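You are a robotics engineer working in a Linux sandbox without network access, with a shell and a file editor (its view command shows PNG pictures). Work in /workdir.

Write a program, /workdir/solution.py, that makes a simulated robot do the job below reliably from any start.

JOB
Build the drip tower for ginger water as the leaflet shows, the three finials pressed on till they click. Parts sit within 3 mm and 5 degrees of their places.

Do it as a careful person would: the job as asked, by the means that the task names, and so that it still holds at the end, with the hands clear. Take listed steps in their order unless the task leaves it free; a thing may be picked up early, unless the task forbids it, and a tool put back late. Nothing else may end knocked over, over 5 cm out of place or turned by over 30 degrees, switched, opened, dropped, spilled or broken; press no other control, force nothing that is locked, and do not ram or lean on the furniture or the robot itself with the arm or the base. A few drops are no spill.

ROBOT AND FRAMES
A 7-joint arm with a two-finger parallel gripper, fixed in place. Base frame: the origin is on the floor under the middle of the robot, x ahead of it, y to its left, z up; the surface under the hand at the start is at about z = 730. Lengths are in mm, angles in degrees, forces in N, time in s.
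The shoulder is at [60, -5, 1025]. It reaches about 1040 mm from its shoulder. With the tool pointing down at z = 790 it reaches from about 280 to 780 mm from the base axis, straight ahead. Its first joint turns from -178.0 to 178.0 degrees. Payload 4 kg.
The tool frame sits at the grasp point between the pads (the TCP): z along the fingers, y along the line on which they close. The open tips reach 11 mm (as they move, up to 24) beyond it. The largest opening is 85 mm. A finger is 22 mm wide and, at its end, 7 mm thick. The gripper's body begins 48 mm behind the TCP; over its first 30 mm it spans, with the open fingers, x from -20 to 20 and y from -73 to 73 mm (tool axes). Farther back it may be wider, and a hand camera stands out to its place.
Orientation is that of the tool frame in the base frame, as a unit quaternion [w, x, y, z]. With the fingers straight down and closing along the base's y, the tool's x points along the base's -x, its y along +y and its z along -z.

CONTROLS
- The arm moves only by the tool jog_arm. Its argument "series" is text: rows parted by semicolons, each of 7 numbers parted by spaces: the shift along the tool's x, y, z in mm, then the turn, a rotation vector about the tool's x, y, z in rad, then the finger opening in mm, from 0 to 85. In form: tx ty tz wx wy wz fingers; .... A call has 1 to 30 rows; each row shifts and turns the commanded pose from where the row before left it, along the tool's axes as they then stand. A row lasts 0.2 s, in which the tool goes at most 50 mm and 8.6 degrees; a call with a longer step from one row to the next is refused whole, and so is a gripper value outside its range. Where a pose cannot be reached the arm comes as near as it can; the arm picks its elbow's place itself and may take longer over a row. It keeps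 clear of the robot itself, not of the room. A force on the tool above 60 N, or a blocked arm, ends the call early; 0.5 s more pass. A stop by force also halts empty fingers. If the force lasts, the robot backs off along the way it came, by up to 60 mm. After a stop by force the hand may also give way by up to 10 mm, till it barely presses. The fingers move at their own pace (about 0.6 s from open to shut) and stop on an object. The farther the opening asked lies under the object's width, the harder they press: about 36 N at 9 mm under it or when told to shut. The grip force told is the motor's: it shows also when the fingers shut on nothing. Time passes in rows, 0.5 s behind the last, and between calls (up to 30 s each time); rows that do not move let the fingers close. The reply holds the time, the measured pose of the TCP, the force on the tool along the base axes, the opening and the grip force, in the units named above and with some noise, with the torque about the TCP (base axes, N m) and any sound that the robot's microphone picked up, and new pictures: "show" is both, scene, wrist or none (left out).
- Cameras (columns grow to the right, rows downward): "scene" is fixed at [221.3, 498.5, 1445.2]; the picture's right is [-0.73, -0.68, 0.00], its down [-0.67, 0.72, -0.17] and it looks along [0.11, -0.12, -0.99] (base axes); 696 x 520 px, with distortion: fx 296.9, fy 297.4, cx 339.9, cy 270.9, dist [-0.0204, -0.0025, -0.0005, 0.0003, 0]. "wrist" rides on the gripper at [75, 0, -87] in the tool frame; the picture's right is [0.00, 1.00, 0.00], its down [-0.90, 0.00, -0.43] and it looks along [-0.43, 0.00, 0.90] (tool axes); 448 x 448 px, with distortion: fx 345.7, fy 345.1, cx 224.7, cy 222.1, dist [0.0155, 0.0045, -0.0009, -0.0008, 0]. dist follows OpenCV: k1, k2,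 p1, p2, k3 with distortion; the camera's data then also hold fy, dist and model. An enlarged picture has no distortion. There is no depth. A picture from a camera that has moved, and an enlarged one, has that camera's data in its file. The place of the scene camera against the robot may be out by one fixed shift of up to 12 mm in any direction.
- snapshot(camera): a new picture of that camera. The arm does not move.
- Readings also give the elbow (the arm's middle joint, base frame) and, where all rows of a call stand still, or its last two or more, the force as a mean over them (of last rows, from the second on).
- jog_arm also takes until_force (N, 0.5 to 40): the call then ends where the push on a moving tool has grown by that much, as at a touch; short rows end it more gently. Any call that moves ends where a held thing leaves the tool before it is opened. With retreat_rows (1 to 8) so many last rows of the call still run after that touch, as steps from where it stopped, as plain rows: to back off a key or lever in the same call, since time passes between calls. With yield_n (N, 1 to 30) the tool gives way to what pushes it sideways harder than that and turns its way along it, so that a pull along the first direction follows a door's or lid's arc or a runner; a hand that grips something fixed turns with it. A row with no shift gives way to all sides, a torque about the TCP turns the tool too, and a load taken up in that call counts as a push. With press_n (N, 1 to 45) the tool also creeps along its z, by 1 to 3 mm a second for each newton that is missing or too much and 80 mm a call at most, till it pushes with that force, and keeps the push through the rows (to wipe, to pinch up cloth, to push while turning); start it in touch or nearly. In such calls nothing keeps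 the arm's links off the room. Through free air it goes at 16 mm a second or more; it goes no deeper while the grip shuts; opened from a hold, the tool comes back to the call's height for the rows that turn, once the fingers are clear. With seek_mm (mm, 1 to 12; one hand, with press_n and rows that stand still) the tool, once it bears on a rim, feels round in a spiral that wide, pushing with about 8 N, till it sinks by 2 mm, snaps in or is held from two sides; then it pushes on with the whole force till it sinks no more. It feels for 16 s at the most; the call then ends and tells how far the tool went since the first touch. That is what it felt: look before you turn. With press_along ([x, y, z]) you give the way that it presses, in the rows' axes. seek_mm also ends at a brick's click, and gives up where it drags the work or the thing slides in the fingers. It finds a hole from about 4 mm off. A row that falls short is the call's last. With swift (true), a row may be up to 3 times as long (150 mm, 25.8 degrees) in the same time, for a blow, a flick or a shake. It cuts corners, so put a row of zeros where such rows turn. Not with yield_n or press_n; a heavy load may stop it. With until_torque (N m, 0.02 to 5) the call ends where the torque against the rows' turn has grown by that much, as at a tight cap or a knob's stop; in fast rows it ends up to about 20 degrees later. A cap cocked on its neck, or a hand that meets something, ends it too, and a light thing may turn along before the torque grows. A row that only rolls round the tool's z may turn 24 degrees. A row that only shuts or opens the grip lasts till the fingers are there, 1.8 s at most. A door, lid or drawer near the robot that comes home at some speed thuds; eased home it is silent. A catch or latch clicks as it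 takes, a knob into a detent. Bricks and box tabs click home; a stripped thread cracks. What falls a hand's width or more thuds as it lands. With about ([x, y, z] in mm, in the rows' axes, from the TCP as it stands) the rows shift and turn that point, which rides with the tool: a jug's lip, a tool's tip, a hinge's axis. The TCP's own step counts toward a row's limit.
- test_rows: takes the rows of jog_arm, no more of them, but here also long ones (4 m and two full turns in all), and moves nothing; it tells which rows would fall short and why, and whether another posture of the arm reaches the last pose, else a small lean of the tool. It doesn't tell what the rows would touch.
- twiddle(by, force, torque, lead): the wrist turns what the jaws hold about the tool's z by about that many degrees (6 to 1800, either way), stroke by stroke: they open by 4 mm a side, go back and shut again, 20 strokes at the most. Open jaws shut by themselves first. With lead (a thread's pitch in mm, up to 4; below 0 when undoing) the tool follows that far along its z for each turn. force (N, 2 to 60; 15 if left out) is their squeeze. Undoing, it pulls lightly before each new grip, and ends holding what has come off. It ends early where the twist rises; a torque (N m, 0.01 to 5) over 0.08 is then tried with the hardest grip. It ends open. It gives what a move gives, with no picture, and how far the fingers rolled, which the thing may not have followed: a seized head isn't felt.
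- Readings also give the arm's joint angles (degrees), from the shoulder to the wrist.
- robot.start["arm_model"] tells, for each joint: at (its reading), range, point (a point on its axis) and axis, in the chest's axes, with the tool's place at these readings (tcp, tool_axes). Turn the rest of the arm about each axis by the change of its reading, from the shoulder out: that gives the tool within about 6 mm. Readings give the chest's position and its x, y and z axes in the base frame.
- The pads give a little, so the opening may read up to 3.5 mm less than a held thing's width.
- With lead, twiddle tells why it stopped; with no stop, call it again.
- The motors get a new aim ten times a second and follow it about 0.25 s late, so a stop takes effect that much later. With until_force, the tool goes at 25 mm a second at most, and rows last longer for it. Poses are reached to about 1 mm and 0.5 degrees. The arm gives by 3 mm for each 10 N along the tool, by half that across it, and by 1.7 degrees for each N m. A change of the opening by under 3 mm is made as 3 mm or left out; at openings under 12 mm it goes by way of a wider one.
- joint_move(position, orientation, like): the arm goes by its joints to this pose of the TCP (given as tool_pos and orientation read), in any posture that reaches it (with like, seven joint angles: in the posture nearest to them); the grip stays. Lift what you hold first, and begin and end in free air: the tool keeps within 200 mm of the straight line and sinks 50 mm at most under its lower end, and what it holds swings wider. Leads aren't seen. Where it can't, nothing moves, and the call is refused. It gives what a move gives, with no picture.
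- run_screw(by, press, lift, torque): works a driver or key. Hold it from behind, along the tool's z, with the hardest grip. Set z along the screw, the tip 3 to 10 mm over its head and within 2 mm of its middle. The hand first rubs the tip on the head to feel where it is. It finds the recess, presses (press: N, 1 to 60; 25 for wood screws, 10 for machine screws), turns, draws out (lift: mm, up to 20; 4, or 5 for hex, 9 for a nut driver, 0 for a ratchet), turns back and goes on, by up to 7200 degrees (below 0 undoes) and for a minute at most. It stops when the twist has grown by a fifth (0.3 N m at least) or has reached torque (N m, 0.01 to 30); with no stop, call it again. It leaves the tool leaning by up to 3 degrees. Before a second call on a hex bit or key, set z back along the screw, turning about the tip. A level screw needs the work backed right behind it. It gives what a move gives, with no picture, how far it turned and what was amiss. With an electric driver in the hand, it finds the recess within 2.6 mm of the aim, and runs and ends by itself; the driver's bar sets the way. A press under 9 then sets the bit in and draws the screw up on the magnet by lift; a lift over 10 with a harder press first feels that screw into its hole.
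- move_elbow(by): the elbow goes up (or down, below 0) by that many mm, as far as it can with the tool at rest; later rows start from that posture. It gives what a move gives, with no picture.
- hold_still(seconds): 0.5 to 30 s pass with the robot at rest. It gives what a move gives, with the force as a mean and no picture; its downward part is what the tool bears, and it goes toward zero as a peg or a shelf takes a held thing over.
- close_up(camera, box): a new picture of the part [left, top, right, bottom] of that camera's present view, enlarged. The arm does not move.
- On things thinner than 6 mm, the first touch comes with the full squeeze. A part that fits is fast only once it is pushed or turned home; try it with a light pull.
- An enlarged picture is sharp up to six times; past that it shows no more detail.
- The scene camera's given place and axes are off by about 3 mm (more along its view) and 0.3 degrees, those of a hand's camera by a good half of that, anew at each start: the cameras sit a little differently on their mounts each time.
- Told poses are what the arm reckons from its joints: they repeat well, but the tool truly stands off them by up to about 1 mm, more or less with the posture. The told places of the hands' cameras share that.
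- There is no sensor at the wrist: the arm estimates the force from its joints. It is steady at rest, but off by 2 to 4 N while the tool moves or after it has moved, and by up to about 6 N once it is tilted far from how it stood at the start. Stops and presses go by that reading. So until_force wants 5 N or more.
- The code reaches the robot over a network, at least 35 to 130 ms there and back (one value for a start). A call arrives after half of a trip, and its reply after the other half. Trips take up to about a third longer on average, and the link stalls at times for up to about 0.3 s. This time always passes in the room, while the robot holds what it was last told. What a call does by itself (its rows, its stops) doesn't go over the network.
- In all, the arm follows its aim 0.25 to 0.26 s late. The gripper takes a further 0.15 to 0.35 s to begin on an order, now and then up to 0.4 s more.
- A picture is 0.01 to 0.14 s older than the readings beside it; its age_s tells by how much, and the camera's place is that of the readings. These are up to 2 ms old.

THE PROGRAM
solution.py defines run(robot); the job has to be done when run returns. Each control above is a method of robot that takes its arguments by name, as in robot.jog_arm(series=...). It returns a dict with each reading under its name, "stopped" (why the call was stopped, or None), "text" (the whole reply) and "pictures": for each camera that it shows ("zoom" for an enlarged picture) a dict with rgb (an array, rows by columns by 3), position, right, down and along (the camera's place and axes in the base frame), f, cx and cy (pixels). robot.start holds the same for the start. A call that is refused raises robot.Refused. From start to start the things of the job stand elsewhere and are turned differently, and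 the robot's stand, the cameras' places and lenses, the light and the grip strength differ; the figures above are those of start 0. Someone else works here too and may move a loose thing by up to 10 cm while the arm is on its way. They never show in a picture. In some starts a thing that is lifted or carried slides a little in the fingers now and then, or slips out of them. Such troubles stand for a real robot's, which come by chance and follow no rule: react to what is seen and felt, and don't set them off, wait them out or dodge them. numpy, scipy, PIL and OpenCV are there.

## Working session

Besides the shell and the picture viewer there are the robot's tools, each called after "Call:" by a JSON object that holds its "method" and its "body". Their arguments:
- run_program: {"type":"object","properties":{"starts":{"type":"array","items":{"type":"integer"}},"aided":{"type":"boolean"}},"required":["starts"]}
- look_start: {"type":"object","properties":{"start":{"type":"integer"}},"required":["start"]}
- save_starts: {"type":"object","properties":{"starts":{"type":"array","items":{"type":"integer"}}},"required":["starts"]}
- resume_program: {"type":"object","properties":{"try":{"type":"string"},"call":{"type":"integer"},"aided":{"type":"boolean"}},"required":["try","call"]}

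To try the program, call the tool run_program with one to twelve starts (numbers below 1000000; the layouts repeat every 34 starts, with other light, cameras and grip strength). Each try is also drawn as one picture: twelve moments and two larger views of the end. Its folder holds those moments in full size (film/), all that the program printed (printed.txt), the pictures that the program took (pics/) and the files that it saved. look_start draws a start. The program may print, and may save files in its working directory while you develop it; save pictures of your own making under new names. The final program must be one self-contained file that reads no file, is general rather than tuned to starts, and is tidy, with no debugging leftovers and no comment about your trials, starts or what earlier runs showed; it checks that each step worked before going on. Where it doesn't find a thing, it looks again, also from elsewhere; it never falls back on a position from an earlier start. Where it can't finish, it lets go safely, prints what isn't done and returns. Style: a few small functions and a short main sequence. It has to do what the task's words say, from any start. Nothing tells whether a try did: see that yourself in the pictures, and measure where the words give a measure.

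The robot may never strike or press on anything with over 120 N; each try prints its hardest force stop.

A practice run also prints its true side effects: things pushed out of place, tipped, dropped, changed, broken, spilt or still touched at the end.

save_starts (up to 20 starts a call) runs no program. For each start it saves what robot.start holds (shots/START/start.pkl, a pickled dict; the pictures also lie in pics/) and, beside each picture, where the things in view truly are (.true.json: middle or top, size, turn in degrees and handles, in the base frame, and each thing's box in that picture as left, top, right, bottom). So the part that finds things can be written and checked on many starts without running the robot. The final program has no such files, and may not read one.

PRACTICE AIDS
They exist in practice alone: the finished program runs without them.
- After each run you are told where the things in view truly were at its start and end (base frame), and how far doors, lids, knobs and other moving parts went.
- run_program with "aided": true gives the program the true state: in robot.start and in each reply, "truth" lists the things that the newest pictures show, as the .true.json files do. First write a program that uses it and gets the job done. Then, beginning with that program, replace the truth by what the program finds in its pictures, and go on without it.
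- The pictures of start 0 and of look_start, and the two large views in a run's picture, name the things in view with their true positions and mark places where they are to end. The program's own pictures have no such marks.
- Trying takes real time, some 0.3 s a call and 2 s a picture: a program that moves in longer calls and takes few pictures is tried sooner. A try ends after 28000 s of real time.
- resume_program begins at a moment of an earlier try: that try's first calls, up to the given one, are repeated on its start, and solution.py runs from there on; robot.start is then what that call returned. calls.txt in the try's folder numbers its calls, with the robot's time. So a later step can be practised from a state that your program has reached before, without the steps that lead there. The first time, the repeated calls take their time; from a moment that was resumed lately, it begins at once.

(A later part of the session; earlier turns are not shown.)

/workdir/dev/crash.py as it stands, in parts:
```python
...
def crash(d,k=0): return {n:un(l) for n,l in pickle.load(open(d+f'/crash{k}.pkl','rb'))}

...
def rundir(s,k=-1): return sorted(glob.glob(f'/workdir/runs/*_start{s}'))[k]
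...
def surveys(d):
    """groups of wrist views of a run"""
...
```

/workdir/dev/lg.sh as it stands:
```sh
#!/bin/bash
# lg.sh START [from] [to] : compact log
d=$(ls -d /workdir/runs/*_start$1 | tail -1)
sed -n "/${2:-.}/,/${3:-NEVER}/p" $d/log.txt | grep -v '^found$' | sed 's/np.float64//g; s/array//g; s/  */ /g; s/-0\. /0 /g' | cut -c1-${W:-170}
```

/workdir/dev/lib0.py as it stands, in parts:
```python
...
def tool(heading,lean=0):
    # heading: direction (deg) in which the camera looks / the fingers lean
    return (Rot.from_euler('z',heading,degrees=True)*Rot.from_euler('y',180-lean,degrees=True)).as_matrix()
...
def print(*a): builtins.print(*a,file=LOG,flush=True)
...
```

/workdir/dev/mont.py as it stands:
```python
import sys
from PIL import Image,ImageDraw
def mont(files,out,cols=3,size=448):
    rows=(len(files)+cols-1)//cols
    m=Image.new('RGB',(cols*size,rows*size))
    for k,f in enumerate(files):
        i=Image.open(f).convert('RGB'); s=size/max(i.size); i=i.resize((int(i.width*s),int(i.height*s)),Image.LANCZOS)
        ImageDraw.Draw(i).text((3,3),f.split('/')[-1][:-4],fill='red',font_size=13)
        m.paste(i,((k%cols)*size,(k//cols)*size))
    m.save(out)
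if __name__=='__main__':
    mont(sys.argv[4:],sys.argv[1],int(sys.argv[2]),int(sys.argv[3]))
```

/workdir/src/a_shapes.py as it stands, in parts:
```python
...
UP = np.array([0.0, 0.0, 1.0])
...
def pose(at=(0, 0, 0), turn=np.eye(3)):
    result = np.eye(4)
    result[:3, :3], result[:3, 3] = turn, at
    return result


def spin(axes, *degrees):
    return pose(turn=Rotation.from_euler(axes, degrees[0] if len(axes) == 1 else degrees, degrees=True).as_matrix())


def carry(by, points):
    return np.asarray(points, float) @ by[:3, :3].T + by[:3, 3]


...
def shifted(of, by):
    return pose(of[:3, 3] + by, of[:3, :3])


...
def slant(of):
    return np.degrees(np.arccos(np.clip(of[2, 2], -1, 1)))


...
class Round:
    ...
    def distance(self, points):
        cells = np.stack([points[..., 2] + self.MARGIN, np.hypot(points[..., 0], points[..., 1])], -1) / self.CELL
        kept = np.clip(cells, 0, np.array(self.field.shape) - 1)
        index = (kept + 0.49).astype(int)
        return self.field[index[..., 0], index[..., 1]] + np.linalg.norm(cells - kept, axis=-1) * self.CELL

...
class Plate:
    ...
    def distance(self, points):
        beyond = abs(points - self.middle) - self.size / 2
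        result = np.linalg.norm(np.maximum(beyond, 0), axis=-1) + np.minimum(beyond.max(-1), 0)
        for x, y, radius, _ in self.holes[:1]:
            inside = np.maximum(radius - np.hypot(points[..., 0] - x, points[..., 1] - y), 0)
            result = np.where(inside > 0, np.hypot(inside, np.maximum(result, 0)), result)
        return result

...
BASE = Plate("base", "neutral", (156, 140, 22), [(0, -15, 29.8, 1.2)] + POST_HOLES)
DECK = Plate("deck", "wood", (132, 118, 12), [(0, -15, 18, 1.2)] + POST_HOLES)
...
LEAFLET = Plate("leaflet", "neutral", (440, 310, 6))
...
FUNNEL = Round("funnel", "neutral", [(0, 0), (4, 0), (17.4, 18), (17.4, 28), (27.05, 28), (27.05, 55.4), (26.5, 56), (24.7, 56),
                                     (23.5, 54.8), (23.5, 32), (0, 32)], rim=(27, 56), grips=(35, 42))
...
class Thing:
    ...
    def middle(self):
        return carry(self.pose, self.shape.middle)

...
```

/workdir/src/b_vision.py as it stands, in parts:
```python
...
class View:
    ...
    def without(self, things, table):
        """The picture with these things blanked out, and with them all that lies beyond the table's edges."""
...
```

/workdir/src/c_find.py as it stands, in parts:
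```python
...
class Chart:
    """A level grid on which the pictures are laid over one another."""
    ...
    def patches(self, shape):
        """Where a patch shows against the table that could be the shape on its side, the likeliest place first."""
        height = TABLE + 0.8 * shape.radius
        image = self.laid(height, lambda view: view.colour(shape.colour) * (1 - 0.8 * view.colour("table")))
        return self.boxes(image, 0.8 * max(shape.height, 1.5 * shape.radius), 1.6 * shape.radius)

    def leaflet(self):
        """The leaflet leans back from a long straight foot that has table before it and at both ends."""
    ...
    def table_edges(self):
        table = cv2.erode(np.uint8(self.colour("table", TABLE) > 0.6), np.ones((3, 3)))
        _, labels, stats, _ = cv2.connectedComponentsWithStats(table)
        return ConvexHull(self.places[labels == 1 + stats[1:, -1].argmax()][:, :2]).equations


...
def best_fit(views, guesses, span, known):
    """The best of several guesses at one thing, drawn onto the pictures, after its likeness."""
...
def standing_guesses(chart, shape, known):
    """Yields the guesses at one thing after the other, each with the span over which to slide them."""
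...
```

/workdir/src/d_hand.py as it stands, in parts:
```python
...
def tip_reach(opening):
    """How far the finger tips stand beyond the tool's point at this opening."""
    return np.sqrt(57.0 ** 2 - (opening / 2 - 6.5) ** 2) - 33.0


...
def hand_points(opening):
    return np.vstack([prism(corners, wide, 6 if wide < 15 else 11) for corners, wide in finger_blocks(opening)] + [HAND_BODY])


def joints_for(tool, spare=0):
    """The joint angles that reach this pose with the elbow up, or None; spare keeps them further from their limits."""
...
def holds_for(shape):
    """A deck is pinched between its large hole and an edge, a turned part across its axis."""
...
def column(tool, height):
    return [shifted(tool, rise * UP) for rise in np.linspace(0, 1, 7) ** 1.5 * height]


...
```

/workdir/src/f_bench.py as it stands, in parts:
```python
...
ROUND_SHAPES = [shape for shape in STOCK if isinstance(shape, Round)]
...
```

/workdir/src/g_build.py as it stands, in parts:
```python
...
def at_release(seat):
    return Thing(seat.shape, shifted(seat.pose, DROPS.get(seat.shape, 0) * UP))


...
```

Call:
{"method": "run_program", "body": {"starts": [1,8,9,17,18,19,20,22,26,33]}}

```text
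start 1: the simulator could not run this start; take another

start 8: the program ran to its end; ended at 835 s after 475 calls; force stops 0; side effects: none; picture: runs/024_start8/film.png
truly, at the start (base frame, mm): tower base middle [515.0, 312.0, 741.0], turned 31.0 degrees; pale post middle [178.0, 524.0, 811.0], turned -43.0 degrees; dark post middle [220.0, 569.0, 814.0], turned -43.0 degrees; pale post middle [215.0, 490.0, 811.0], turned -43.0 degrees; dark post middle [257.0, 535.0, 814.0], turned -43.0 degrees; pale post middle [252.0, 456.0, 811.0], turned -43.0 degrees; dark post middle [294.0, 501.0, 814.0], turned -43.0 degrees; tower deck middle [398.0, 718.0, 742.0], turned 84.0 degrees; tower deck middle [487.0, 546.0, 748.0], turned -147.0 degrees; ginger basket middle [714.0, -54.0, 747.0], turned 166.0 degrees; cumin basket middle [803.0, -9.0, 743.0], turned 10.0 degrees; lemon peel basket middle [835.0, 293.0, 743.0], turned 92.0 degrees; carafe middle [759.0, 112.0, 761.0], turned 119.0 degrees; drip funnel middle [202.0, 347.0, 758.0], turned 119.0 degrees; filter disc middle [711.0, 268.0, 738.0], turned -136.0 degrees; drip valve middle [651.0, 428.0, 754.0], turned 164.0 degrees
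truly, at the end (base frame, mm): tower base middle [515.0, 312.0, 741.0], turned 31.0 degrees; pale post middle [178.0, 524.0, 811.0], turned -43.0 degrees; dark post middle [220.0, 569.0, 814.0], turned -43.0 degrees; pale post middle [215.0, 490.0, 811.0], turned -43.0 degrees; dark post middle [257.0, 535.0, 814.0], turned -43.0 degrees; pale post middle [252.0, 456.0, 811.0], turned -43.0 degrees; dark post middle [294.0, 501.0, 814.0], turned -43.0 degrees; tower deck middle [398.0, 718.0, 742.0], turned 84.0 degrees; tower deck middle [487.0, 546.0, 748.0], turned -147.0 degrees; ginger basket middle [714.0, -54.0, 747.0], turned 166.0 degrees; cumin basket middle [803.0, -9.0, 743.0], turned 10.0 degrees; lemon peel basket middle [835.0, 293.0, 743.0], turned 92.0 degrees; carafe middle [759.0, 112.0, 761.0], turned 119.0 degrees; drip funnel middle [202.0, 347.0, 758.0], turned 119.0 degrees; filter disc middle [711.0, 268.0, 738.0], turned -136.0 degrees; drip valve middle [651.0, 428.0, 754.0], turned 164.0 degrees
Trouble: the base is not where it was.
Trouble: the base is not where it was.
Trouble: the base is not where it was.
Trouble: the base is not where it was.
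Trouble: the base is not where it was.
Trouble: the base is not where it was.
Trouble: the base is not where it was.
Trouble: the base is not where it was.
Not done: carafe not in place, pale post not in place, pale post not in place, pale post not in place, deck not in place, funnel not in place, filter disc not in place, ginger basket not in place, cumin basket not in place, lemon peel basket not in place, dark post not in place, dark post not in place, dark post not in place, deck not in place, finial not in place, finial not in place, finial not in place, valve not in place, tank not in place, lid not in place

start 9: the program did not end by itself; ended at 72 s after 46 calls; force stops 0; side effects: none; picture: runs/024_start9/film.png
truly, at the start (base frame, mm): tower base middle [547.0, 266.0, 741.0], turned -45.0 degrees; pale post middle [190.0, 409.0, 811.0], turned -45.0 degrees; dark post middle [233.0, 453.0, 814.0], turned -45.0 degrees; pale post middle [225.0, 373.0, 811.0], turned -45.0 degrees; dark post middle [269.0, 417.0, 814.0], turned -45.0 degrees; pale post middle [260.0, 338.0, 811.0], turned -45.0 degrees; dark post middle [304.0, 382.0, 814.0], turned -45.0 degrees; tower deck middle [187.0, 582.0, 736.0], turned -79.0 degrees; tower deck middle [456.0, 442.0, 748.0], turned -165.0 degrees; ginger basket middle [577.0, -8.0, 747.0], turned -137.0 degrees; cumin basket middle [716.0, 255.0, 743.0], turned -43.0 degrees; lemon peel basket middle [768.0, 70.0, 743.0], turned 48.0 degrees; carafe middle [394.0, 237.0, 761.0], turned 131.0 degrees; drip funnel middle [179.0, 327.0, 751.0], turned -139.0 degrees; filter disc middle [821.0, -41.0, 738.0], turned -9.0 degrees; drip valve middle [278.0, 241.0, 754.0], turned 28.0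 degrees
truly, at the end (base frame, mm): tower base middle [547.0, 266.0, 741.0], turned -45.0 degrees; pale post middle [190.0, 409.0, 811.0], turned -45.0 degrees; dark post middle [233.0, 453.0, 814.0], turned -45.0 degrees; pale post middle [225.0, 373.0, 811.0], turned -45.0 degrees; dark post middle [269.0, 417.0, 814.0], turned -45.0 degrees; pale post middle [260.0, 338.0, 811.0], turned -45.0 degrees; dark post middle [304.0, 382.0, 814.0], turned -45.0 degrees; tower deck middle [187.0, 582.0, 736.0], turned -79.0 degrees; tower deck middle [456.0, 442.0, 748.0], turned -165.0 degrees; ginger basket middle [577.0, -8.0, 747.0], turned -137.0 degrees; cumin basket middle [716.0, 255.0, 743.0], turned -43.0 degrees; lemon peel basket middle [768.0, 70.0, 743.0], turned 48.0 degrees; carafe middle [394.0, 237.0, 761.0], turned 131.0 degrees; drip funnel middle [179.0, 327.0, 751.0], turned -139.0 degrees; filter disc middle [821.0, -41.0, 738.0], turned -9.0 degrees; drip valve middle [278.0, 241.0, 754.0], turned 28.0 degrees

start 17: the simulator could not run this start; take another

start 18: the program ran to its end; ended at 973 s after 591 calls; force stops 0; side effects: none; picture: runs/024_start18/film.png
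truly, at the start (base frame, mm): tower base middle [699.0, 174.0, 741.0], turned 133.0 degrees; pale post middle [279.0, 228.0, 811.0], turned -28.0 degrees; dark post middle [308.0, 282.0, 814.0], turned -28.0 degrees; pale post middle [323.0, 204.0, 811.0], turned -28.0 degrees; dark post middle [352.0, 259.0, 814.0], turned -28.0 degrees; pale post middle [367.0, 180.0, 811.0], turned -28.0 degrees; dark post middle [396.0, 235.0, 814.0], turned -28.0 degrees; tower deck middle [419.0, 500.0, 748.0], turned -174.0 degrees; tower deck middle [546.0, 372.0, 748.0], turned 44.0 degrees; ginger basket middle [492.0, -10.0, 747.0], turned 91.0 degrees; cumin basket middle [913.0, -74.0, 743.0], turned 107.0 degrees; lemon peel basket middle [700.0, -244.0, 743.0], turned -110.0 degrees; carafe middle [591.0, -116.0, 761.0], turned 148.0 degrees; drip funnel middle [187.0, 327.0, 758.0], turned 154.0 degrees; filter disc middle [836.0, -137.0, 738.0], turned -60.0 degrees; drip valve middle [228.0, 422.0, 754.0], turned 64.0 degrees
truly, at the end (base frame, mm): tower base middle [699.0, 174.0, 741.0], turned 133.0 degrees; pale post middle [768.0, 166.0, 799.0], turned -45.0 degrees; dark post middle [308.0, 282.0, 814.0], turned -28.0 degrees; pale post middle [697.0, 242.0, 799.0], turned -60.0 degrees; dark post middle [352.0, 258.0, 814.0], turned -28.0 degrees; pale post middle [666.0, 143.0, 799.0], turned -30.0 degrees; dark post middle [396.0, 235.0, 814.0], turned -28.0 degrees; tower deck middle [699.0, 173.0, 843.0], turned 133.0 degrees; tower deck middle [546.0, 373.0, 748.0], turned 44.0 degrees; ginger basket middle [712.0, 184.0, 888.0], turned 104.0 degrees; cumin basket middle [913.0, -74.0, 743.0], turned 107.0 degrees; lemon peel basket middle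 [700.0, -244.0, 743.0], turned -110.0 degrees; carafe middle [711.0, 183.0, 779.0], turned 176.0 degrees; drip funnel middle [711.0, 183.0, 849.0], turned 92.0 degrees; drip valve middle [228.0, 422.0, 754.0], turned 64.0 degrees; water tank middle [815.0, -36.0, 766.0], turned 66.0 degrees
Trouble: no grip on the cumin basket leaves the hand room.
Trouble: no grip on the cumin basket leaves the hand room.
Trouble: no grip on the cumin basket leaves the hand room.
Trouble: no grip on the cumin basket leaves the hand room.
Trouble: no grip on the cumin basket leaves the hand room.
Trouble: no grip on the cumin basket leaves the hand room.
Trouble: no grip on the cumin basket leaves the hand room.
Trouble: no grip on the cumin basket leaves the hand room.
Not done: cumin basket not in place, lemon peel basket not in place, dark post not in place, dark post not in place, dark post not in place, deck not in place, finial not in place, finial not in place, finial not in place, valve not in place, tank not in place, lid not in place

start 19: the program ran to its end; ended at 1692 s after 1011 calls; force stops 0; side effects: none; picture: runs/024_start19/film.png
truly, at the start (base frame, mm): tower base middle [579.0, 224.0, 741.0], turned 132.0 degrees; pale post middle [296.0, 373.0, 811.0], turned -45.0 degrees; dark post middle [339.0, 417.0, 814.0], turned -45.0 degrees; pale post middle [331.0, 338.0, 811.0], turned -45.0 degrees; dark post middle [375.0, 382.0, 814.0], turned -45.0 degrees; pale post middle [366.0, 303.0, 811.0], turned -45.0 degrees; dark post middle [410.0, 346.0, 814.0], turned -45.0 degrees; tower deck middle [295.0, 587.0, 736.0], turned 145.0 degrees; tower deck middle [630.0, 399.0, 744.0], turned -46.0 degrees; ginger basket middle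 [725.0, 284.0, 747.0], turned -153.0 degrees; cumin basket middle [824.0, 218.0, 743.0], turned -103.0 degrees; lemon peel basket middle [848.0, -8.0, 743.0], turned 141.0 degrees; carafe middle [690.0, 107.0, 761.0], turned -110.0 degrees; drip funnel middle [424.0, 187.0, 751.0], turned 1.0 degrees; filter disc middle [875.0, 109.0, 738.0], turned -94.0 degrees; drip valve middle [266.0, 307.0, 749.0], turned -28.0 degrees
truly, at the end (base frame, mm): tower base middle [579.0, 224.0, 741.0], turned 132.0 degrees; dark post middle [546.0, 194.0, 921.0], turned -108.0 degrees; dark post middle [648.0, 216.0, 921.0], turned -108.0 degrees; pale post middle [578.0, 293.0, 799.0], turned -63.0 degrees; dark post middle [579.0, 293.0, 921.0], turned -63.0 degrees; tower deck middle [580.0, 225.0, 843.0], turned 132.0 degrees; tower deck middle [580.0, 224.0, 977.0], turned 132.0 degrees; ginger basket middle [593.0, 235.0, 888.0], turned -155.0 degrees; cumin basket middle [594.0, 235.0, 912.0], turned -90.0 degrees; carafe middle [591.0, 234.0, 779.0], turned -98.0 degrees; drip funnel middle [592.0, 234.0, 849.0], turned -108.0 degrees; drip valve middle [591.0, 234.0, 979.0], turned 54.0 degrees; water tank middle [591.0, 234.0, 1027.0], turned 120.0 degrees; tank lid middle [933.0, -104.0, 744.0], turned 127.0 degrees; finial middle [578.0, 293.0, 994.0], turned -38.0 degrees; finial middle [546.0, 194.0, 994.0], turned -58.0 degrees
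Trouble: the valve cannot be set down as it is held.
Trouble: no grip on the lid leaves the hand room.
Trouble: no grip on the lid leaves the hand room.
Trouble: no grip on the lid leaves the hand room.
Trouble: no grip on the lid leaves the hand room.
Trouble: no grip on the lid leaves the hand room.
Trouble: no grip on the lid leaves the hand room.
Trouble: no grip on the lid leaves the hand room.
Trouble: no grip on the lid leaves the hand room.
Not done: lid not in place

start 20: the program ran to its end; ended at 1265 s after 714 calls; force stops 0; side effects: none; picture: runs/024_start20/film.png
truly, at the start (base frame, mm): tower base middle [653.0, 277.0, 741.0], turned -41.0 degrees; pale post middle [219.0, 419.0, 811.0], turned -53.0 degrees; dark post middle [269.0, 457.0, 814.0], turned -53.0 degrees; pale post middle [250.0, 379.0, 811.0], turned -53.0 degrees; dark post middle [299.0, 417.0, 814.0], turned -53.0 degrees; pale post middle [280.0, 340.0, 811.0], turned -53.0 degrees; dark post middle [329.0, 377.0, 814.0], turned -53.0 degrees; tower deck middle [469.0, 641.0, 736.0], turned 92.0 degrees; tower deck middle [521.0, 446.0, 747.0], turned -141.0 degrees; ginger basket middle [657.0, -53.0, 747.0], turned 73.0 degrees; cumin basket middle [596.0, 151.0, 743.0], turned -76.0 degrees; lemon peel basket middle [865.0, 113.0, 743.0], turned -144.0 degrees; carafe middle [892.0, -19.0, 761.0], turned 150.0 degrees; drip funnel middle [385.0, 186.0, 758.0], turned 131.0 degrees; filter disc middle [539.0, 39.0, 738.0], turned 99.0 degrees; drip valve middle [187.0, 321.0, 754.0], turned -92.0 degrees
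truly, at the end (base frame, mm): tower base middle [653.0, 277.0, 741.0], turned -41.0 degrees; dark post middle [585.0, 278.0, 921.0], turned -94.0 degrees; pale post middle [585.0, 278.0, 799.0], turned -94.0 degrees; dark post middle [664.0, 210.0, 921.0], turned -94.0 degrees; pale post middle [663.0, 209.0, 799.0], turned -94.0 degrees; tower deck middle [654.0, 278.0, 977.0], turned -41.0 degrees; tower deck middle [654.0, 278.0, 843.0], turned -41.0 degrees; ginger basket middle [646.0, 267.0, 888.0], turned 92.0 degrees; cumin basket middle [646.0, 268.0, 912.0], turned -57.0 degrees; lemon peel basket middle [647.0, 268.0, 932.0], turned -140.0 degrees; carafe middle [643.0, 266.0, 779.0], turned 169.0 degrees; drip funnel middle [645.0, 267.0, 849.0], turned 120.0 degrees; drip valve middle [645.0, 267.0, 979.0], turned -119.0 degrees; water tank middle [644.0, 267.0, 1027.0], turned -169.0 degrees; tank lid middle [645.0, 267.0, 1071.0], turned 40.0 degrees; finial middle [664.0, 210.0, 994.0], turned -151.0 degrees
Trouble: the finial cannot be set down as it is held.
Trouble: the finial cannot be set down as it is held.
The drip tower is built.

start 22: the program did not end by itself; ended at 164 s after 70 calls; force stops 0; side effects: none; picture: runs/024_start22/film.png
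truly, at the start (base frame, mm): tower base middle [604.0, 253.0, 741.0], turned -40.0 degrees; pale post middle [229.0, 378.0, 811.0], turned -47.0 degrees; dark post middle [275.0, 420.0, 814.0], turned -47.0 degrees; pale post middle [263.0, 341.0, 811.0], turned -47.0 degrees; dark post middle [309.0, 383.0, 814.0], turned -47.0 degrees; pale post middle [297.0, 304.0, 811.0], turned -47.0 degrees; dark post middle [343.0, 346.0, 814.0], turned -47.0 degrees; tower deck middle [328.0, 625.0, 744.0], turned 26.0 degrees; tower deck middle [501.0, 458.0, 748.0], turned -42.0 degrees; ginger basket middle [743.0, 48.0, 747.0], turned -9.0 degrees; cumin basket middle [647.0, -83.0, 743.0], turned -53.0 degrees; lemon peel basket middle [853.0, 114.0, 743.0], turned 43.0 degrees; carafe middle [577.0, 58.0, 761.0], turned 169.0 degrees; drip funnel middle [236.0, 289.0, 751.0], turned 20.0 degrees; filter disc middle [761.0, -174.0, 738.0], turned 165.0 degrees; drip valve middle [391.0, 309.0, 760.0], turned -47.0 degrees
truly, at the end (base frame, mm): tower base middle [604.0, 253.0, 741.0], turned -40.0 degrees; pale post middle [229.0, 378.0, 811.0], turned -47.0 degrees; dark post middle [275.0, 420.0, 814.0], turned -47.0 degrees; pale post middle [263.0, 341.0, 811.0], turned -47.0 degrees; dark post middle [309.0, 383.0, 814.0], turned -47.0 degrees; pale post middle [297.0, 304.0, 811.0], turned -47.0 degrees; dark post middle [343.0, 346.0, 814.0], turned -47.0 degrees; tower deck middle [328.0, 625.0, 744.0], turned 26.0 degrees; tower deck middle [501.0, 458.0, 748.0], turned -42.0 degrees; ginger basket middle [743.0, 48.0, 747.0], turned -9.0 degrees; cumin basket middle [647.0, -83.0, 743.0], turned -53.0 degrees; lemon peel basket middle [853.0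, 114.0, 743.0], turned 43.0 degrees; carafe middle [577.0, 58.0, 761.0], turned 169.0 degrees; drip funnel middle [236.0, 289.0, 751.0], turned 20.0 degrees; filter disc middle [761.0, -174.0, 738.0], turned 165.0 degrees; drip valve middle [391.0, 309.0, 760.0], turned -47.0 degrees

start 26: the program ran to its end; ended at 1811 s after 849 calls; force stops 0; side effects: none; picture: runs/024_start26/film.png
truly, at the start (base frame, mm): tower base middle [456.0, 253.0, 741.0], turned -134.0 degrees; pale post middle [164.0, 369.0, 811.0], turned -47.0 degrees; dark post middle [209.0, 412.0, 814.0], turned -47.0 degrees; pale post middle [198.0, 333.0, 811.0], turned -47.0 degrees; dark post middle [243.0, 376.0, 814.0], turned -47.0 degrees; pale post middle [233.0, 297.0, 811.0], turned -47.0 degrees; dark post middle [278.0, 339.0, 814.0], turned -47.0 degrees; tower deck middle [77.0, 494.0, 736.0], turned 33.0 degrees; tower deck middle [337.0, 618.0, 748.0], turned -45.0 degrees; ginger basket middle [549.0, 24.0, 747.0], turned -50.0 degrees; cumin basket middle [450.0, 14.0, 743.0], turned -140.0 degrees; lemon peel basket middle [674.0, -42.0, 743.0], turned -10.0 degrees; carafe middle [644.0, -145.0, 761.0], turned 53.0 degrees; drip funnel middle [394.0, 107.0, 758.0], turned -35.0 degrees; filter disc middle [803.0, -130.0, 738.0], turned -70.0 degrees; drip valve middle [184.0, 257.0, 749.0], turned 72.0 degrees
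truly, at the end (base frame, mm): tower base middle [456.0, 253.0, 741.0], turned -134.0 degrees; pale post middle [489.0, 221.0, 799.0], turned -105.0 degrees; dark post middle [209.0, 412.0, 814.0], turned -47.0 degrees; pale post middle [198.0, 333.0, 811.0], turned -47.0 degrees; dark post middle [243.0, 376.0, 814.0], turned -47.0 degrees; pale post middle [460.0, 321.0, 799.0], turned -105.0 degrees; dark post middle [278.0, 339.0, 814.0], turned -47.0 degrees; tower deck middle [77.0, 494.0, 736.0], turned 33.0 degrees; tower deck middle [337.0, 618.0, 748.0], turned -45.0 degrees; carafe middle [447.0, 263.0, 779.0], turned 99.0 degrees; filter disc middle [803.0, -130.0, 738.0], turned -70.0 degrees; drip valve middle [184.0, 257.0, 749.0], turned 72.0 degrees; water tank middle [644.0, 250.0, 766.0], turned 76.0 degrees; tank lid middle [787.0, 79.0, 744.0], turned 21.0 degrees; finial middle [355.0, 174.0, 741.0], turned -90.0 degrees; parts holder middle [247.0, 331.0, 747.0], turned -47.0 degrees
Trouble: the pale post is not where it was.
Trouble: no pale post is to be seen.
Trouble: no pale post is to be seen.
Trouble: no pale post is to be seen.
Trouble: no pale post is to be seen.
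Trouble: no pale post is to be seen.
Trouble: no pale post is to be seen.
Trouble: the pale post is not where it was.
Not done: pale post not in place, deck not in place, funnel not in place, filter disc not in place, ginger basket not in place, cumin basket not in place, lemon peel basket not in place, dark post not in place, dark post not in place, dark post not in place, deck not in place, finial not in place, finial not in place, finial not in place, valve not in place, tank not in place, lid not in place

start 33: the simulator could not run this start; take another
```

```bash
cd /workdir && ls runs | tail -12; for s in 9 22; do echo "--- $s"; tail -15 runs/024_start$s/printed.txt; tail -3 runs/024_start$s/calls.txt | cut -c1-200; tail -5 runs/024_start$s/log.txt | cut -c1-200; done; echo; cat runs/024_start8/log.txt | head -12 | cut -c1-200
```

```text
023_start16
023_start17
024_start1
024_start17
024_start18
024_start19
024_start20
024_start22
024_start26
024_start33
024_start8
024_start9
--- 9
44 70.1 s jog_arm
45 72.0 s joint_move
46 72.0 s close_up
== carafe 1.6
base 0.68
calibrate [-0.5  3.1 -0.6  0.1 -0.2 -0.2 -1.2 -1.8  0.2] cost 11.9 5
found deck 0.72 [456. 441. 743.]| deck 0.79 [187. 582. 731.]| rack 0.89 [273. 372. 730.]|
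--- 22
68 162.0 s jog_arm
69 163.7 s joint_move
70 164.0 s close_up
found deck 0.82 [328. 625. 738.]| deck 0.83 [501. 459. 743.]| rack 0.74 [311. 339. 730.]|
found ring 0.62 [707. 142. 730.]| pale post 0.63 [229. 378. 750.]| pale post 0.63 [262. 341. 750.]| pale post 0.59 [297. 305. 750.]| filter disc 0.69 [ 762. -174.  730.]| ginger basket 0.67 [744.  48.
  identify carafe [577.3  58.5 761. ] carafe 0.55 [577.  58. 761.] t0| tank 0.21 [574.  57. 767.] t0|
  identify funnel [237. 286. 758.] funnel 0.19 [228. 280. 758.] t0| funnel 0.74 [236. 289. 751.] t51|
  identify tank [707.9 156.5 767. ] tank 0.12 [706. 143. 768.] t0| tank 0.16 [703. 136. 764.] t39|

== carafe 1.4
base 0.64
TROUBLE the base is not where it was 71.8 [623.6 550.5 985.3]
TROUBLE the base is not where it was 184.7 [623.6 550.2 984.7]
TROUBLE the base is not where it was 307.2 [623.9 550.4 985.3]
TROUBLE the base is not where it was 413.7 [623.8 550.4 985.3]
TROUBLE the base is not where it was 516.0 [623.6 550.2 985.1]
TROUBLE the base is not where it was 619.3 [624.  550.4 985.6]
TROUBLE the base is not where it was 721.2 [624.4 550.1 984.9]
TROUBLE the base is not where it was 828.2 [623.7 550.9 985.5]
```

```bash
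cd /workdir && ls -la runs/024_start9 runs/024_start1 runs/024_start33 | head -40; cat /sys/fs/cgroup/memory.events /sys/fs/cgroup/memory.peak /sys/fs/cgroup/memory.max 2>&1; dmesg 2>&1 | tail -5; free -m; df -h /workdir | tail -1; du -sh runs; for s in 1 17 33; do tail -3 runs/024_start$s/log.txt 2>&1| cut -c1-200; done
```

```text
runs/024_start1:
total 92
drwxr-xr-x  4 agent agent  4096 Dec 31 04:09 .
drwxr-xr-x 40 agent agent  4096 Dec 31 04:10 ..
drwxr-xr-x  2 agent agent  4096 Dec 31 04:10 .link
-rw-r--r--  1 agent agent   183 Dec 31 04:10 log.txt
drwxr-xr-x  2 agent agent  4096 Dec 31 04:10 pics
-rw-r--r--  1 agent agent     0 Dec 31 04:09 printed.txt
-rw-r--r--  1 agent agent 70659 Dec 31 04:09 solution.py

runs/024_start33:
total 92
drwxr-xr-x  4 agent agent  4096 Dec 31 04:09 .
drwxr-xr-x 40 agent agent  4096 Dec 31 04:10 ..
drwxr-xr-x  2 agent agent  4096 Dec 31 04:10 .link
-rw-r--r--  1 agent agent   182 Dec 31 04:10 log.txt
drwxr-xr-x  2 agent agent  4096 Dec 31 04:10 pics
-rw-r--r--  1 agent agent     0 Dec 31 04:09 printed.txt
-rw-r--r--  1 agent agent 70659 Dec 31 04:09 solution.py

runs/024_start9:
total 1252
drwxr-xr-x  4 agent agent    4096 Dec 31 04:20 .
drwxr-xr-x 40 agent agent    4096 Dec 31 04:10 ..
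-rw-r--r--  1 agent agent     896 Jan  1  1970 calls.txt
drwxr-xr-x  2 agent agent    4096 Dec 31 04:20 film
-rw-r--r--  1 agent agent 1182637 Jan  1  1970 film.png
-rw-r--r--  1 agent agent     183 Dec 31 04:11 log.txt
drwxr-xr-x  2 agent agent    4096 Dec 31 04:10 pics
-rw-r--r--  1 agent agent       0 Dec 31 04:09 printed.txt
-rw-r--r--  1 agent agent   70659 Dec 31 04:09 solution.py
cat: /sys/fs/cgroup/memory.events: No such file or directory
cat: /sys/fs/cgroup/memory.peak: No such file or directory
cat: /sys/fs/cgroup/memory.max: No such file or directory
bash: line 215: dmesg: command not found
               total        used        free      shared  buff/cache   available
Mem:            3984         275        3803          13          59        3709
Swap:              0           0           0
/dev/vda        252G  2.5G   79G   4% /
1012M	runs
base 0.68
calibrate [ 0.8  1.2  2.2  0.  -0.1 -0.2 -1.8  0.5  0.1] cost 12.1 5
found deck 0.75 [679. 616. 739.]| deck 0.82 [631. 399. 743.]| rack 0.83 [453. 437. 730.]|
base 0.68
calibrate [ 1.6 -1.1 -1.5  0.   0.1  0.1  0.2  3.2 -0. ] cost 3.7 5
found deck 0.73 [276. 598. 738.]| deck 0.72 [448. 440. 743.]| rack 0.87 [263. 358. 730.]|
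base 0.61
calibrate [ 1.7  0.8 -4.3  0.4  0.1  0.1 -1.5  2.2 -0.1] cost 8.3 5
found deck 0.80 [500. 715. 731.]| deck 0.77 [551. 440. 730.]| rack 0.83 [273. 443. 730.]|
```

```bash
cd /workdir/dev && cat > t15.py <<'E'
from crash import *
import resource
def mem(t): print(t, resource.getrusage(resource.RUSAGE_SELF).ru_maxrss//1024,'MB', round(time.process_time(),1))
mem('import')
d='/workdir/runs/023_start0'; V=surveys(d)[0](); mem('views')
c=Chart(V,(600,150),800,4.); table=c.table_edges(); c.leaflet(); mem('leaflet')
g=list(islice(standing_guesses(c,BASE,[]),4)); [best_fit(V,*e,[]) for e in g]; mem('base')
f=Chart(V,(600,150),700)
for s in ROUND_SHAPES:
    g=list(islice(standing_guesses(f,s,[]),4)); [best_fit(V,*e,[]) for e in g]
mem('rounds')
ch=Chart([v.without([],table) for v in V],(600,150),700); list(islice(ch.patches(FUNNEL),3)); mem('patches')
E
python3 t15.py
```

```text
import 111 MB 0.7
views 174 MB 1.0
leaflet 298 MB 1.8
base 298 MB 3.6
rounds 471 MB 13.6
patches 729 MB 15.8
```

```bash
cd /workdir/dev && for s in 19 20; do grep -E "calibrate" ../runs/024_start$s/log.txt; ./lg.sh $s "== carafe" "== dark" | grep -E "==|seat|placed| in |plan|base |width" | grep -v "^base" | sed 's/(\[.*//' | tr '\n' ' ' | sed 's/==/\n/g' | cut -c1-260; echo; done
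```

```text
calibrate [ 1.1  1.6 -1.6 -0.2  0.1 -0.  -1.   3.  -0. ] cost 4.2 5

 carafe 0.9 plan cost 0.0 ('slant 0 w 58',   width 55.5 58 [-0.4 -0.6 -0.4]  base 0.61 [ 0.3 -0.3 -0.3] [0. 0.1 0. ]  seat 0.55 [-0.5 -0.1 0. ] ['base']  in [ 0.1 -0.2 0. ] [0.3, 0.1, 1.2] False  placed 0.63 [ 0.6 0 0.3] t0.3 
 pale post 239.8 plan cost 0.1 ('slant 0 w 18',   width 17.5 18 [-0.2 -0.2 0 ]  base 0.80 [ 0.3 -0.4 -0.1] [-0.4 0.3 0. ]  seat 0.58 [-0.1 0.4 0. ] ['base', 'carafe']  in [ 0.1 -0.3 -0.1] [-1.4, -1.1, -0.3] False  placed 0.69 [0 -0.1 -1.1] t0.3 
 pale post 284.0 plan cost 0.1 ('slant 0 w 18',   width 17.5 18 [-0.5 -0.3 0 ]  base 0.78 [-0.1 -0.1 0.2] [-0.3 0.3 0. ]  seat 0.72 [ 0.1 0 0. ] ['base', 'carafe']  in [0.2 0.3 0.2] [1.1, -0.6, 0.2] False  placed 0.72 [ 0. 0.1 0 ] t0.4 
 pale post 326.4 plan cost 0.0 ('slant 0 w 18',   width 17.5 18 [ 0.1 0. -0.4]  base 0.79 [ 0.9 0.3 -0.9] [-0.2 0.1 0 ]  seat 0.58 [-0.5 0.1 0. ] ['base', 'carafe']  in [-0.4 0.3 -0.7] [3.1, 0.6, -1.7] False  placed 0.68 [ 0.3 -0.3 -0.7] t0.3 
 deck 367.2 plan cost 2.2 ('slant 0 w 52',   width 51.2 52 [0.3 1. 0.3]  base 0.73 [ 0.9 -1. 0. ] [-0.2 0. 0.6]  in [0.4 0.4 0.4] [0.8, 0.8, -1.4] False  placed 0.73 [0.1 0.3 0.1] t0.1 
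 funnel 412.2 plan cost 4.1 ('slant 35 w 54',   width 52.8 54 [-0.1 0.1 -0.8]  base 0.77 [ 0.1 -0.2 0 ] [ 0. 0 -0.]  seat 0.47 [ 0.2 0.1 0 ] ['carafe', 'deck']  in [1.2 0.2 1.1] [0.4, -1.3, 0.9] False  placed 0.76 [ 1. -0.1 0.3] t0.1 
 filter disc 463.3 plan cost 6.6 ('slant 24 w 14',   width 12.8 14 [0.4 0.6 1.1]  base 0.86 [ 0.8 0.1 -1.2] [ 0. -0.2 0. ]  seat 0.58 [ 0.9 -0.1 0. ] ['deck', 'funnel']  placed 0.85 [ 1.2 -0.6 1.3] t0.2 
 ginger basket 503.2 plan cost 0.3 ('slant 8 w 54',   width 53.2 54 [-0.3 -0.1 0.3]  base 0.84 [ 1.3 0 -0.8] [-0.1 0.3 0 ]  seat 0.63 [0.2 0.1 0. ] ['deck', 'funnel', 'filter disc']  in [ 0.4 0.6 -0.1] [0.2, -0.6, 0.4] False  placed 0.78 [0.6 0.5 0.3] t0.0 
 cumin basket 541.7 plan cost 1.8 ('slant 16 w 54',   width 53.5 54 [ 1.2 0.3 -0.9]  base 0.79 [ 0.9 0.1 -1.1] [-0.1 0.3 0 ]  seat 0.60 [0.8 0.6 0. ] ['funnel', 'ginger basket']  in [ 0.5 0. -0.5] [1.8, -0.6, -0.1] False  placed 0.79 [0.9 0.3 0.4] t0.4 
 lemon peel basket 582.1 plan cost 1.5 ('slant 16 w 54',   width 53.5 54 [ 0.7 -0.3 0.4]  base 0.76 [ 0.8 -0.1 -1.1] [-0.1 0.2 0 ]  seat 0.67 [ 0.8 0.2 0 ] ['ginger basket', 'cumin basket']  in [ 0.8 0 -0.7] [0.8, 1.0, -1.1] False  placed 0.75 [0.9 0.2 0.9] t0
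 dark post 625.7 

calibrate [ 0.1  0.9 -3.9  0.1  0.1 -0.1  1.   0.3  0.1] cost 14.5 5

 carafe 1.0 plan cost 2.5 ('slant 24 w 58',   width 55.6 58 [0.3 0.2 1.4]  base 0.57 [-0.3 -0.1 0.6] [-0.4 1.1 -0.2]  seat 0.59 [-0.8 -0.3 0. ] ['base']  in [-0.5 0.1 0. ] [-0.7, -2.4, 1.0] False  placed 0.53 [ 0.1 -0.1 0.1] t0.2 
 pale post 246.8 plan cost 0.2 ('slant 0 w 18',   width 18.0 18 [ 0.1 -0.5 0.2]  base 0.69 [ 0.3 -0.1 0. ] [0 0.3 0. ]  seat 0.65 [0.4 0. 0. ] ['base', 'carafe']  in [-0.7 0.1 -1.1] [0.5, -0.4, 0.7] False  placed 0.66 [ 0.1 0.2 0 ] t0.2 
 pale post 294.9 plan cost 0.0 ('slant 0 w 18',   width 18.0 18 [-0.1 0.4 0.2]  base 0.73 [-0.2 -0.3 0.5] [-0.6 0.5 0. ]  seat 0.68 [ 0. 0.4 0 ] ['base', 'carafe']  in [ 0.1 -0.1 0.5] [0.8, -0.4, 1.1] False  placed 0.67 [-0.1 -0.3 -1.7] t0.3 
 pale post 341.4 plan cost 0.0 ('slant 0 w 18',   width 17.6 18 [-0.2 0.1 0.2]  base 0.68 [ 0.4 -0.4 -0.2] [-0.1 0.1 0. ]  seat 0.58 [ 0.4 -0.1 0. ] ['base', 'carafe']  in [-0.4 -0.1 -0.3] [1.4, -1.1, -0.1] False  placed 0.76 [0.2 0.1 0.3] t0.1 
 deck 386.1 plan cost 3.2 ('slant 9 w 60',   width 59.2 60 [-0.2 0.3 -0.3]  base 0.82 [ 0.2 -0.9 -0.3] [0.3 0.2 0. ]  in [0.5 0.4 0.9] [1.4, 0.4, -0.3] False  placed 0.66 [0.6 0.5 0. ] t0.3 
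 funnel 431.5 plan cost 0.0 ('slant 0 w 54',   width 54.0 54 [-0.5 0.3 -0.3]  base 0.72 [ 0.4 0 -0.6] [ 0.1 0. 0 ]  seat 0.39 [0.9 0.9 0. ] ['carafe', 'deck']  in [-0.1 0.2 0.2] [-0.4, 1.1, 2.6] False  placed 0.71 [0.3 0.3 0.5] t0.3 
 filter disc 476.6 plan cost 2.6 ('slant 0 w 14',   width 12.8 14 [-0.1 -0.5 -0.3]  base 0.81 [ 0.1 -0.6 -0.2] [ 0. -0.8 0. ]  seat 0.65 [0.2 0.2 0. ] ['deck', 'funnel']  placed 0.81 [0.4 0.2 0.5] t0.7 
 ginger basket 516.1 plan cost 0.0 ('slant 0 w 54',   width 53.5 54 [ 0.2 0.4 -0.6]  base 0.83 [ 1.2 -0.4 -0.9] [-0.1 0.1 0. ]  seat 0.64 [-0.1 0.1 0. ] ['deck', 'funnel', 'filter disc']  in [0 0. -0.1] [-0.4, -0.6, 0.4] False  placed 0.78 [1.1 0.2 0.2] t0.2 
 cumin basket 558.2 plan cost 0.4 ('slant 0 w 54',   width 54.0 54 [0 0.2 1.1]  base 0.81 [ 0.5 -0.5 -0.9] [-0.1 0.3 0. ]  seat 0.60 [0.8 0.2 0. ] ['funnel', 'ginger basket']  in [ 0.3 0.2 -0.2] [-1.1, 0.1, 1.8] False  placed 0.82 [0.6 0.5 0.4] t0.3 
 lemon peel basket 598.1 plan cost 3.7 ('slant 24 w 54',   width 53.2 54 [1. 0.6 0.3]  base 0.72 [ 0.3 -0.2 -0.5] [-0.1 -0.6 -0.1]  seat 0.61 [0.6 0.3 0. ] ['ginger basket', 'cumin basket']  in [-0.1 0.2 -0.4] [-0.1, -0.7, -0.8] False  placed 0.71 [-0.1 0.3 0.
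 dark post 640.8 
```

```bash
cd /workdir/dev && cat > t14.py <<'E'
from crash import *
s,k=int(sys.argv[1]),int(sys.argv[2])
C=crash(rundir(s),k); f=C['plan_transfer']; B=f['bench']; seat=f['seat']; things=B['tower']+B['loose']
print([ (t.shape.name,t.middle.round().tolist()) for t in things if t.shape in(seat.shape,LEAFLET)],seat.middle)
def why(hold,part,th,rise):
    best=(-99,None)
    for turn in (0,) if part.shape is DECK else range(0,360,15):
        T=part.pose@spin('z',turn)@hold.tool
        if joints_for(T,3) is None or joints_for(shifted(T,rise*UP),3) is None: continue
        P=np.vstack([carry(t,hand_points(hold.opening)) for t in column(T,rise)]); Q=carry(T,hand_points(hold.width))
        d=[(t.distance(P).min(),t.shape.name) for t in th+[part]]+[(t.distance(Q).min(),'w:'+t.shape.name) for t in th]+[(P[:,2].min()-728,'table')]
        m=min(d); best=max(best,(round(float(m[0]),1),m[1]))
    return best
for part in [t for t in B['loose'] if t.shape is seat.shape]:
  for hold in holds_for(seat.shape):
    a=why(hold,part,[t for t in things if t is not part],100)
    if a[1] and hold.tool[0,2]>=0: print('lean %.0f'%(180-slant(hold.tool)),'z %.0f'%carry(hold.tool,[0,0,tip_reach(hold.width)])[2],'pick',a,'place',why(hold,at_release(seat),things,70))
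E
python3 t14.py 18 0; python3 t14.py 19 1
```

```text
[('leaflet', [889.0, 241.0, 863.0]), ('cumin basket', [912.0, -73.0, 743.0])] [710.6 183.5 912. ]
lean 32 z 11 pick (-1.0, 'tank') place (0.8, 'w:ginger basket')
lean 32 z 15 pick (-1.0, 'tank') place (3.0, 'w:ginger basket')
lean 40 z 11 pick (-0.8, 'tank') place (0.5, 'w:ginger basket')
lean 40 z 15 pick (-0.8, 'tank') place (2.2, 'w:ginger basket')
lean 48 z 12 pick (-1.2, 'tank') place (0.2, 'w:ginger basket')
lean 48 z 16 pick (-1.0, 'tank') place (1.7, 'w:ginger basket')
lean 56 z 12 pick (-9.1, 'table') place (-0.2, 'w:ginger basket')
lean 56 z 16 pick (-5.1, 'table') place (1.1, 'w:ginger basket')
lean 64 z 13 pick (-27.6, 'table') place (-0.2, 'w:ginger basket')
lean 64 z 17 pick (-23.6, 'table') place (1.1, 'w:ginger basket')
[('leaflet', [794.0, 514.0, 863.0]), ('lid', [934.0, -104.0, 744.0])] [ 591.8  234.1 1071. ]
lean 40 z 18 pick (-2.5, 'lid') place (-2.5, 'lid')
lean 40 z 21 pick (0.8, 'lid') place (0.8, 'lid')
lean 48 z 19 pick (-3.2, 'lid') place (-3.2, 'lid')
lean 48 z 22 pick (-0.2, 'lid') place (-0.2, 'lid')
lean 56 z 19 pick (-3.8, 'lid') place (-3.8, 'lid')
lean 56 z 22 pick (-0.8, 'lid') place (-0.8, 'lid')
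lean 64 z 20 pick (-19.0, 'table') place (-4.0, 'lid')
lean 64 z 23 pick (-16.0, 'table') place (-1.0, 'lid')
```

```bash
cd /workdir/dev && ./lg.sh 26 "== pale" | sed -n '18,60p' | cut -c1-230; python3 - <<'E'
import glob
from mont import mont
fs=sorted(glob.glob('/workdir/runs/024_start8/pics/*_zoom.png'),key=lambda f:int(f.split('/')[-1].split('_')[0]))[:5]
mont(fs,'../v/a.png',5,330)
E
```

```text
 width 17.7 18 [0.6 0.3 0.6]
 base 0.76 [0. 0.3 0.2] [ 0.6 0.4 0 ]
 hold 0.81 0.81 [-0.1 0. 0.1] [0 0 0.] foot [-0.1 0.1 0.1] w 17.7
 hold 0.74 0.75 [ 0.2 0. -0.3] [-0.1 -0.1 0. ] foot [ 0.1 0.1 -0.3] w 17.7
 seat 0.65 [-0.2 0.1 0. ] ['base', 'carafe']
 in [-0.2 0. -0.1] [0.1, 0.3, 3.3] False
 placed 0.70 [-0.1 0.1 -0.3] t0.1
== pale post 321.3
plan cost 0.1 ('slant 0 w 18', ([0 , 0. , 93.9]), ([275.3, 337.1, 811.5]))
 sight 0.33 [ 2.8 -4.4 0. ] t0.0
 sight 0.30 [ 0. -0.6 0. ] t0.0
TROUBLE the pale post is not where it was 330.6 [278.1 332.8 905.6]
found dark post 0.58 [277. 339. 742.]|
 identify finial [707.6 473.5 741. ] finial 0.07 [705. 458. 741.] t0| finial 0.05 [721. 460. 741.] t89|
 identify finial [890.1 372.3 741. ] finial 0.04 [883. 362. 741.] t0| finial 0.06 [906. 354. 741.] t90|
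 identify finial [337.6 397.6 741. ] finial 0.22 [336. 402. 741.] t0| finial 0.27 [336. 402. 740.] t89|
 identify pale post [374. 414. 739.] pale post 0.03 [381. 417. 792.] t0| pale post 0.22 [361. 411. 738.] t93|
 identify pale post [348. 474. 739.] pale post 0.04 [357. 476. 791.] t0| pale post 0.20 [334. 471. 739.] t92|
 identify pale post [374. 498. 739.] pale post 0.03 [370. 496. 791.] t0| pale post 0.27 [385. 477. 738.] t87|
 identify finial [338. 398. 740.5] finial 0.20 [336. 402. 741.] t0| finial 0.23 [340. 392. 740.] t87|
 identify finial [404. 434. 740.5] finial 0.15 [409. 433. 741.] t0| finial 0.31 [407. 435. 740.] t87|
TROUBLE no pale post is to be seen 564.8 [ 286. 285.4 1010.8]
found rack 0.50 [304. 270. 730.]|
 identify finial [164.6 244.4 741. ] finial 0.28 [171. 238. 741.] t0| valve 0.21 [173. 248. 754.] t0| finial 0.36 [173. 235. 741.] t90| valve 0.60 [183. 256. 750.] t71|
 identify funnel [765.2 472.1 758. ] funnel 0.11 [752. 459. 758.] t0| funnel 0.23 [778. 489. 758.] t92|
 identify finial [901.2 321.2 741. ] finial 0.03 [882. 304. 741.] t0| finial 0.05 [912. 341. 740.] t89|
 identify funnel [279.7 248.4 764. ] funnel 0.13 [265. 243. 764.] t0| funnel 0.46 [269. 248. 757.] t91|
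 identify pale post [372. 414. 739.] pale post 0.03 [382. 418. 792.] t0| pale post 0.23 [362. 411. 739.] t87|
 identify pale post [346. 474. 739.] pale post 0.04 [356. 476. 791.] t0| pale post 0.21 [334. 470. 739.] t91|
 identify pale post [374. 498. 739.] pale post 0.04 [370. 497. 792.] t0| pale post 0.27 [385. 477. 738.] t87|
 identify finial [358. 536. 740.5] finial 0.01 [346. 551. 741.] t0| finial 0.10 [348. 548. 741.] t90|
 identify finial [338. 398. 740.5] finial 0.22 [336. 402. 741.] t0| finial 0.30 [336. 402. 741.] t89|
TROUBLE no pale post is to be seen 830.0 [299.6 343.5 991.4]
 identify finial [892.9 338.3 741. ] finial 0.02 [899. 331. 741.] t0| finial 0.12 [872. 317. 740.] t90|
 identify finial [337.5 397.7 741. ] finial 0.21 [336. 402. 741.] t0| finial 0.28 [336. 402. 740.] t89|
 identify funnel [280.8 246.4 764. ] funnel 0.12 [265. 243. 764.] t0| funnel 0.48 [270. 248. 757.] t91|
 identify pale post [372. 414. 739.] pale post 0.03 [380. 417. 792.] t0| pale post 0.23 [361. 412. 738.] t91|
 identify pale post [348. 474. 739.] pale post 0.04 [356. 476. 792.] t0| pale post 0.21 [334. 470. 739.] t91|
 identify pale post [374. 496. 739.] pale post 0.04 [370. 500. 792.] t0| pale post 0.28 [377. 488. 741.] t92|
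 identify finial [302. 562. 740.5] finial 0.07 [288. 562. 741.] t0| finial 0.12 [290. 563. 742.] t90|
TROUBLE no pale post is to be seen 1060.1 [ 227.3 388.5 1011.3]
found rack 0.85 [246. 331. 730.]|
found funnel 0.72 [393. 107. 730.]| finial 0.69 [353. 174. 730.]|
```

View /workdir/v/a.png

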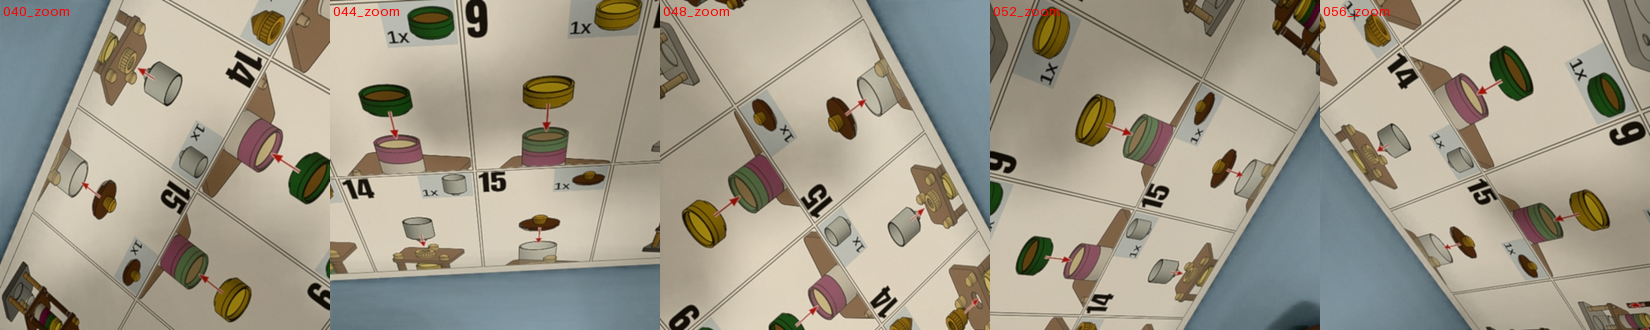

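```bash
cd /workdir/dev && head -22 ../runs/024_start26/log.txt | sed 's/  */ /g' | cut -c1-700; python3 - <<'E'
import glob
from mont import mont
fs=sorted(glob.glob('/workdir/runs/024_start26/pics/*_wrist.png'),key=lambda f:int(f.split('/')[-1].split('_')[0]))[1:16]
mont(fs,'../v/a.png',5,330)
E
```

```text
== carafe 1.4
base 0.65
calibrate [ 0.3 1.2 -1.5 0. -0.1 -0.1 1.1 0.5 0.1] cost 4.6 5
found deck 0.71 [336. 617. 742.]| deck 0.68 [ 76. 494. 731.]| rack 0.83 [246. 331. 730.]|
found ring 0.61 [636. 142. 730.]| pale post 0.65 [163. 369. 750.]| pale post 0.65 [275. 337. 750.]| pale post 0.63 [232. 297. 750.]| funnel 0.71 [393. 107. 730.]| filter disc 0.57 [ 802. -131. 730.]| ginger basket 0.62 [549. 25. 730.]| cumin basket 0.51 [449. 14. 730.]| lemon peel basket 0.59 [674. -42. 730.]| dark post 0.59 [208. 412. 742.]| dark post 0.52 [243. 376. 742.]| finial 0.67 [701. 93. 730.]| finial 0.73 [551. -58. 730.]| finial 0.68 [353. 175. 730.]| lid 0.76 [786. 79. 730.]|
 identify carafe [ 644.3 -145.2 761. ] carafe 0.54 [ 643. -145. 761.] t0| tank 0.21 [ 641. -144. 767.] t0|
 identify tank [643.5 250. 767. ] tank 0.46 [643. 249. 767.] t0| tank 0.16 [663. 258. 763.] t41|
 identify dark post [197.6 333.2 814. ] dark post 0.41 [198. 333. 814.] t0| dark post 0.03 [177. 346. 739.] t89|
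 identify valve [182. 256. 748.2] valve 0.19 [180. 246. 754.] t0| valve 0.59 [184. 256. 750.] t72|
plan cost 0.0 ('slant 0 w 58', array([-0. , 0. , 47.3]), array([ 643.5, -145.1, 761. ]))
 sight 0.60 [-0.2 0.1 -0. ] t0.0
 sight 0.64 [ 0.2 -0.1 0. ] t0.0
 sight 0.58 [-0.4 0.2 0. ] t0.0
 width 56.0 58 [0.2 0. 0.3]
 base 0.62 [ 0.5 0.3 -0.6] [ 0.1 -0.1 -0. ]
 hold 0.60 0.62 [-0.1 -0.5 -0.4] [0.1 0.2 0. ] foot [ 0. -0.5 -0.4] w 56.0
 hold 0.60 0.61 [-0.2 0.1 -0.2] [ 0.1 0.1 -0. ] foot [-0.1 0. -0.2] w 56.0
 seat 0.50 [0.4 0.2 0. ] ['base']
 in [ 0.6 -0.2 -0.2] [0.3, 0.1, 2.3] False
 placed 0.55 [ 1.3 -0.3 0.7] t0.1
== pale post 229.8
plan cost 0.0 ('slant 0 w 18', array([-0. , 0. , 93.9]), array([163.3, 369.4, 811.5]))
```

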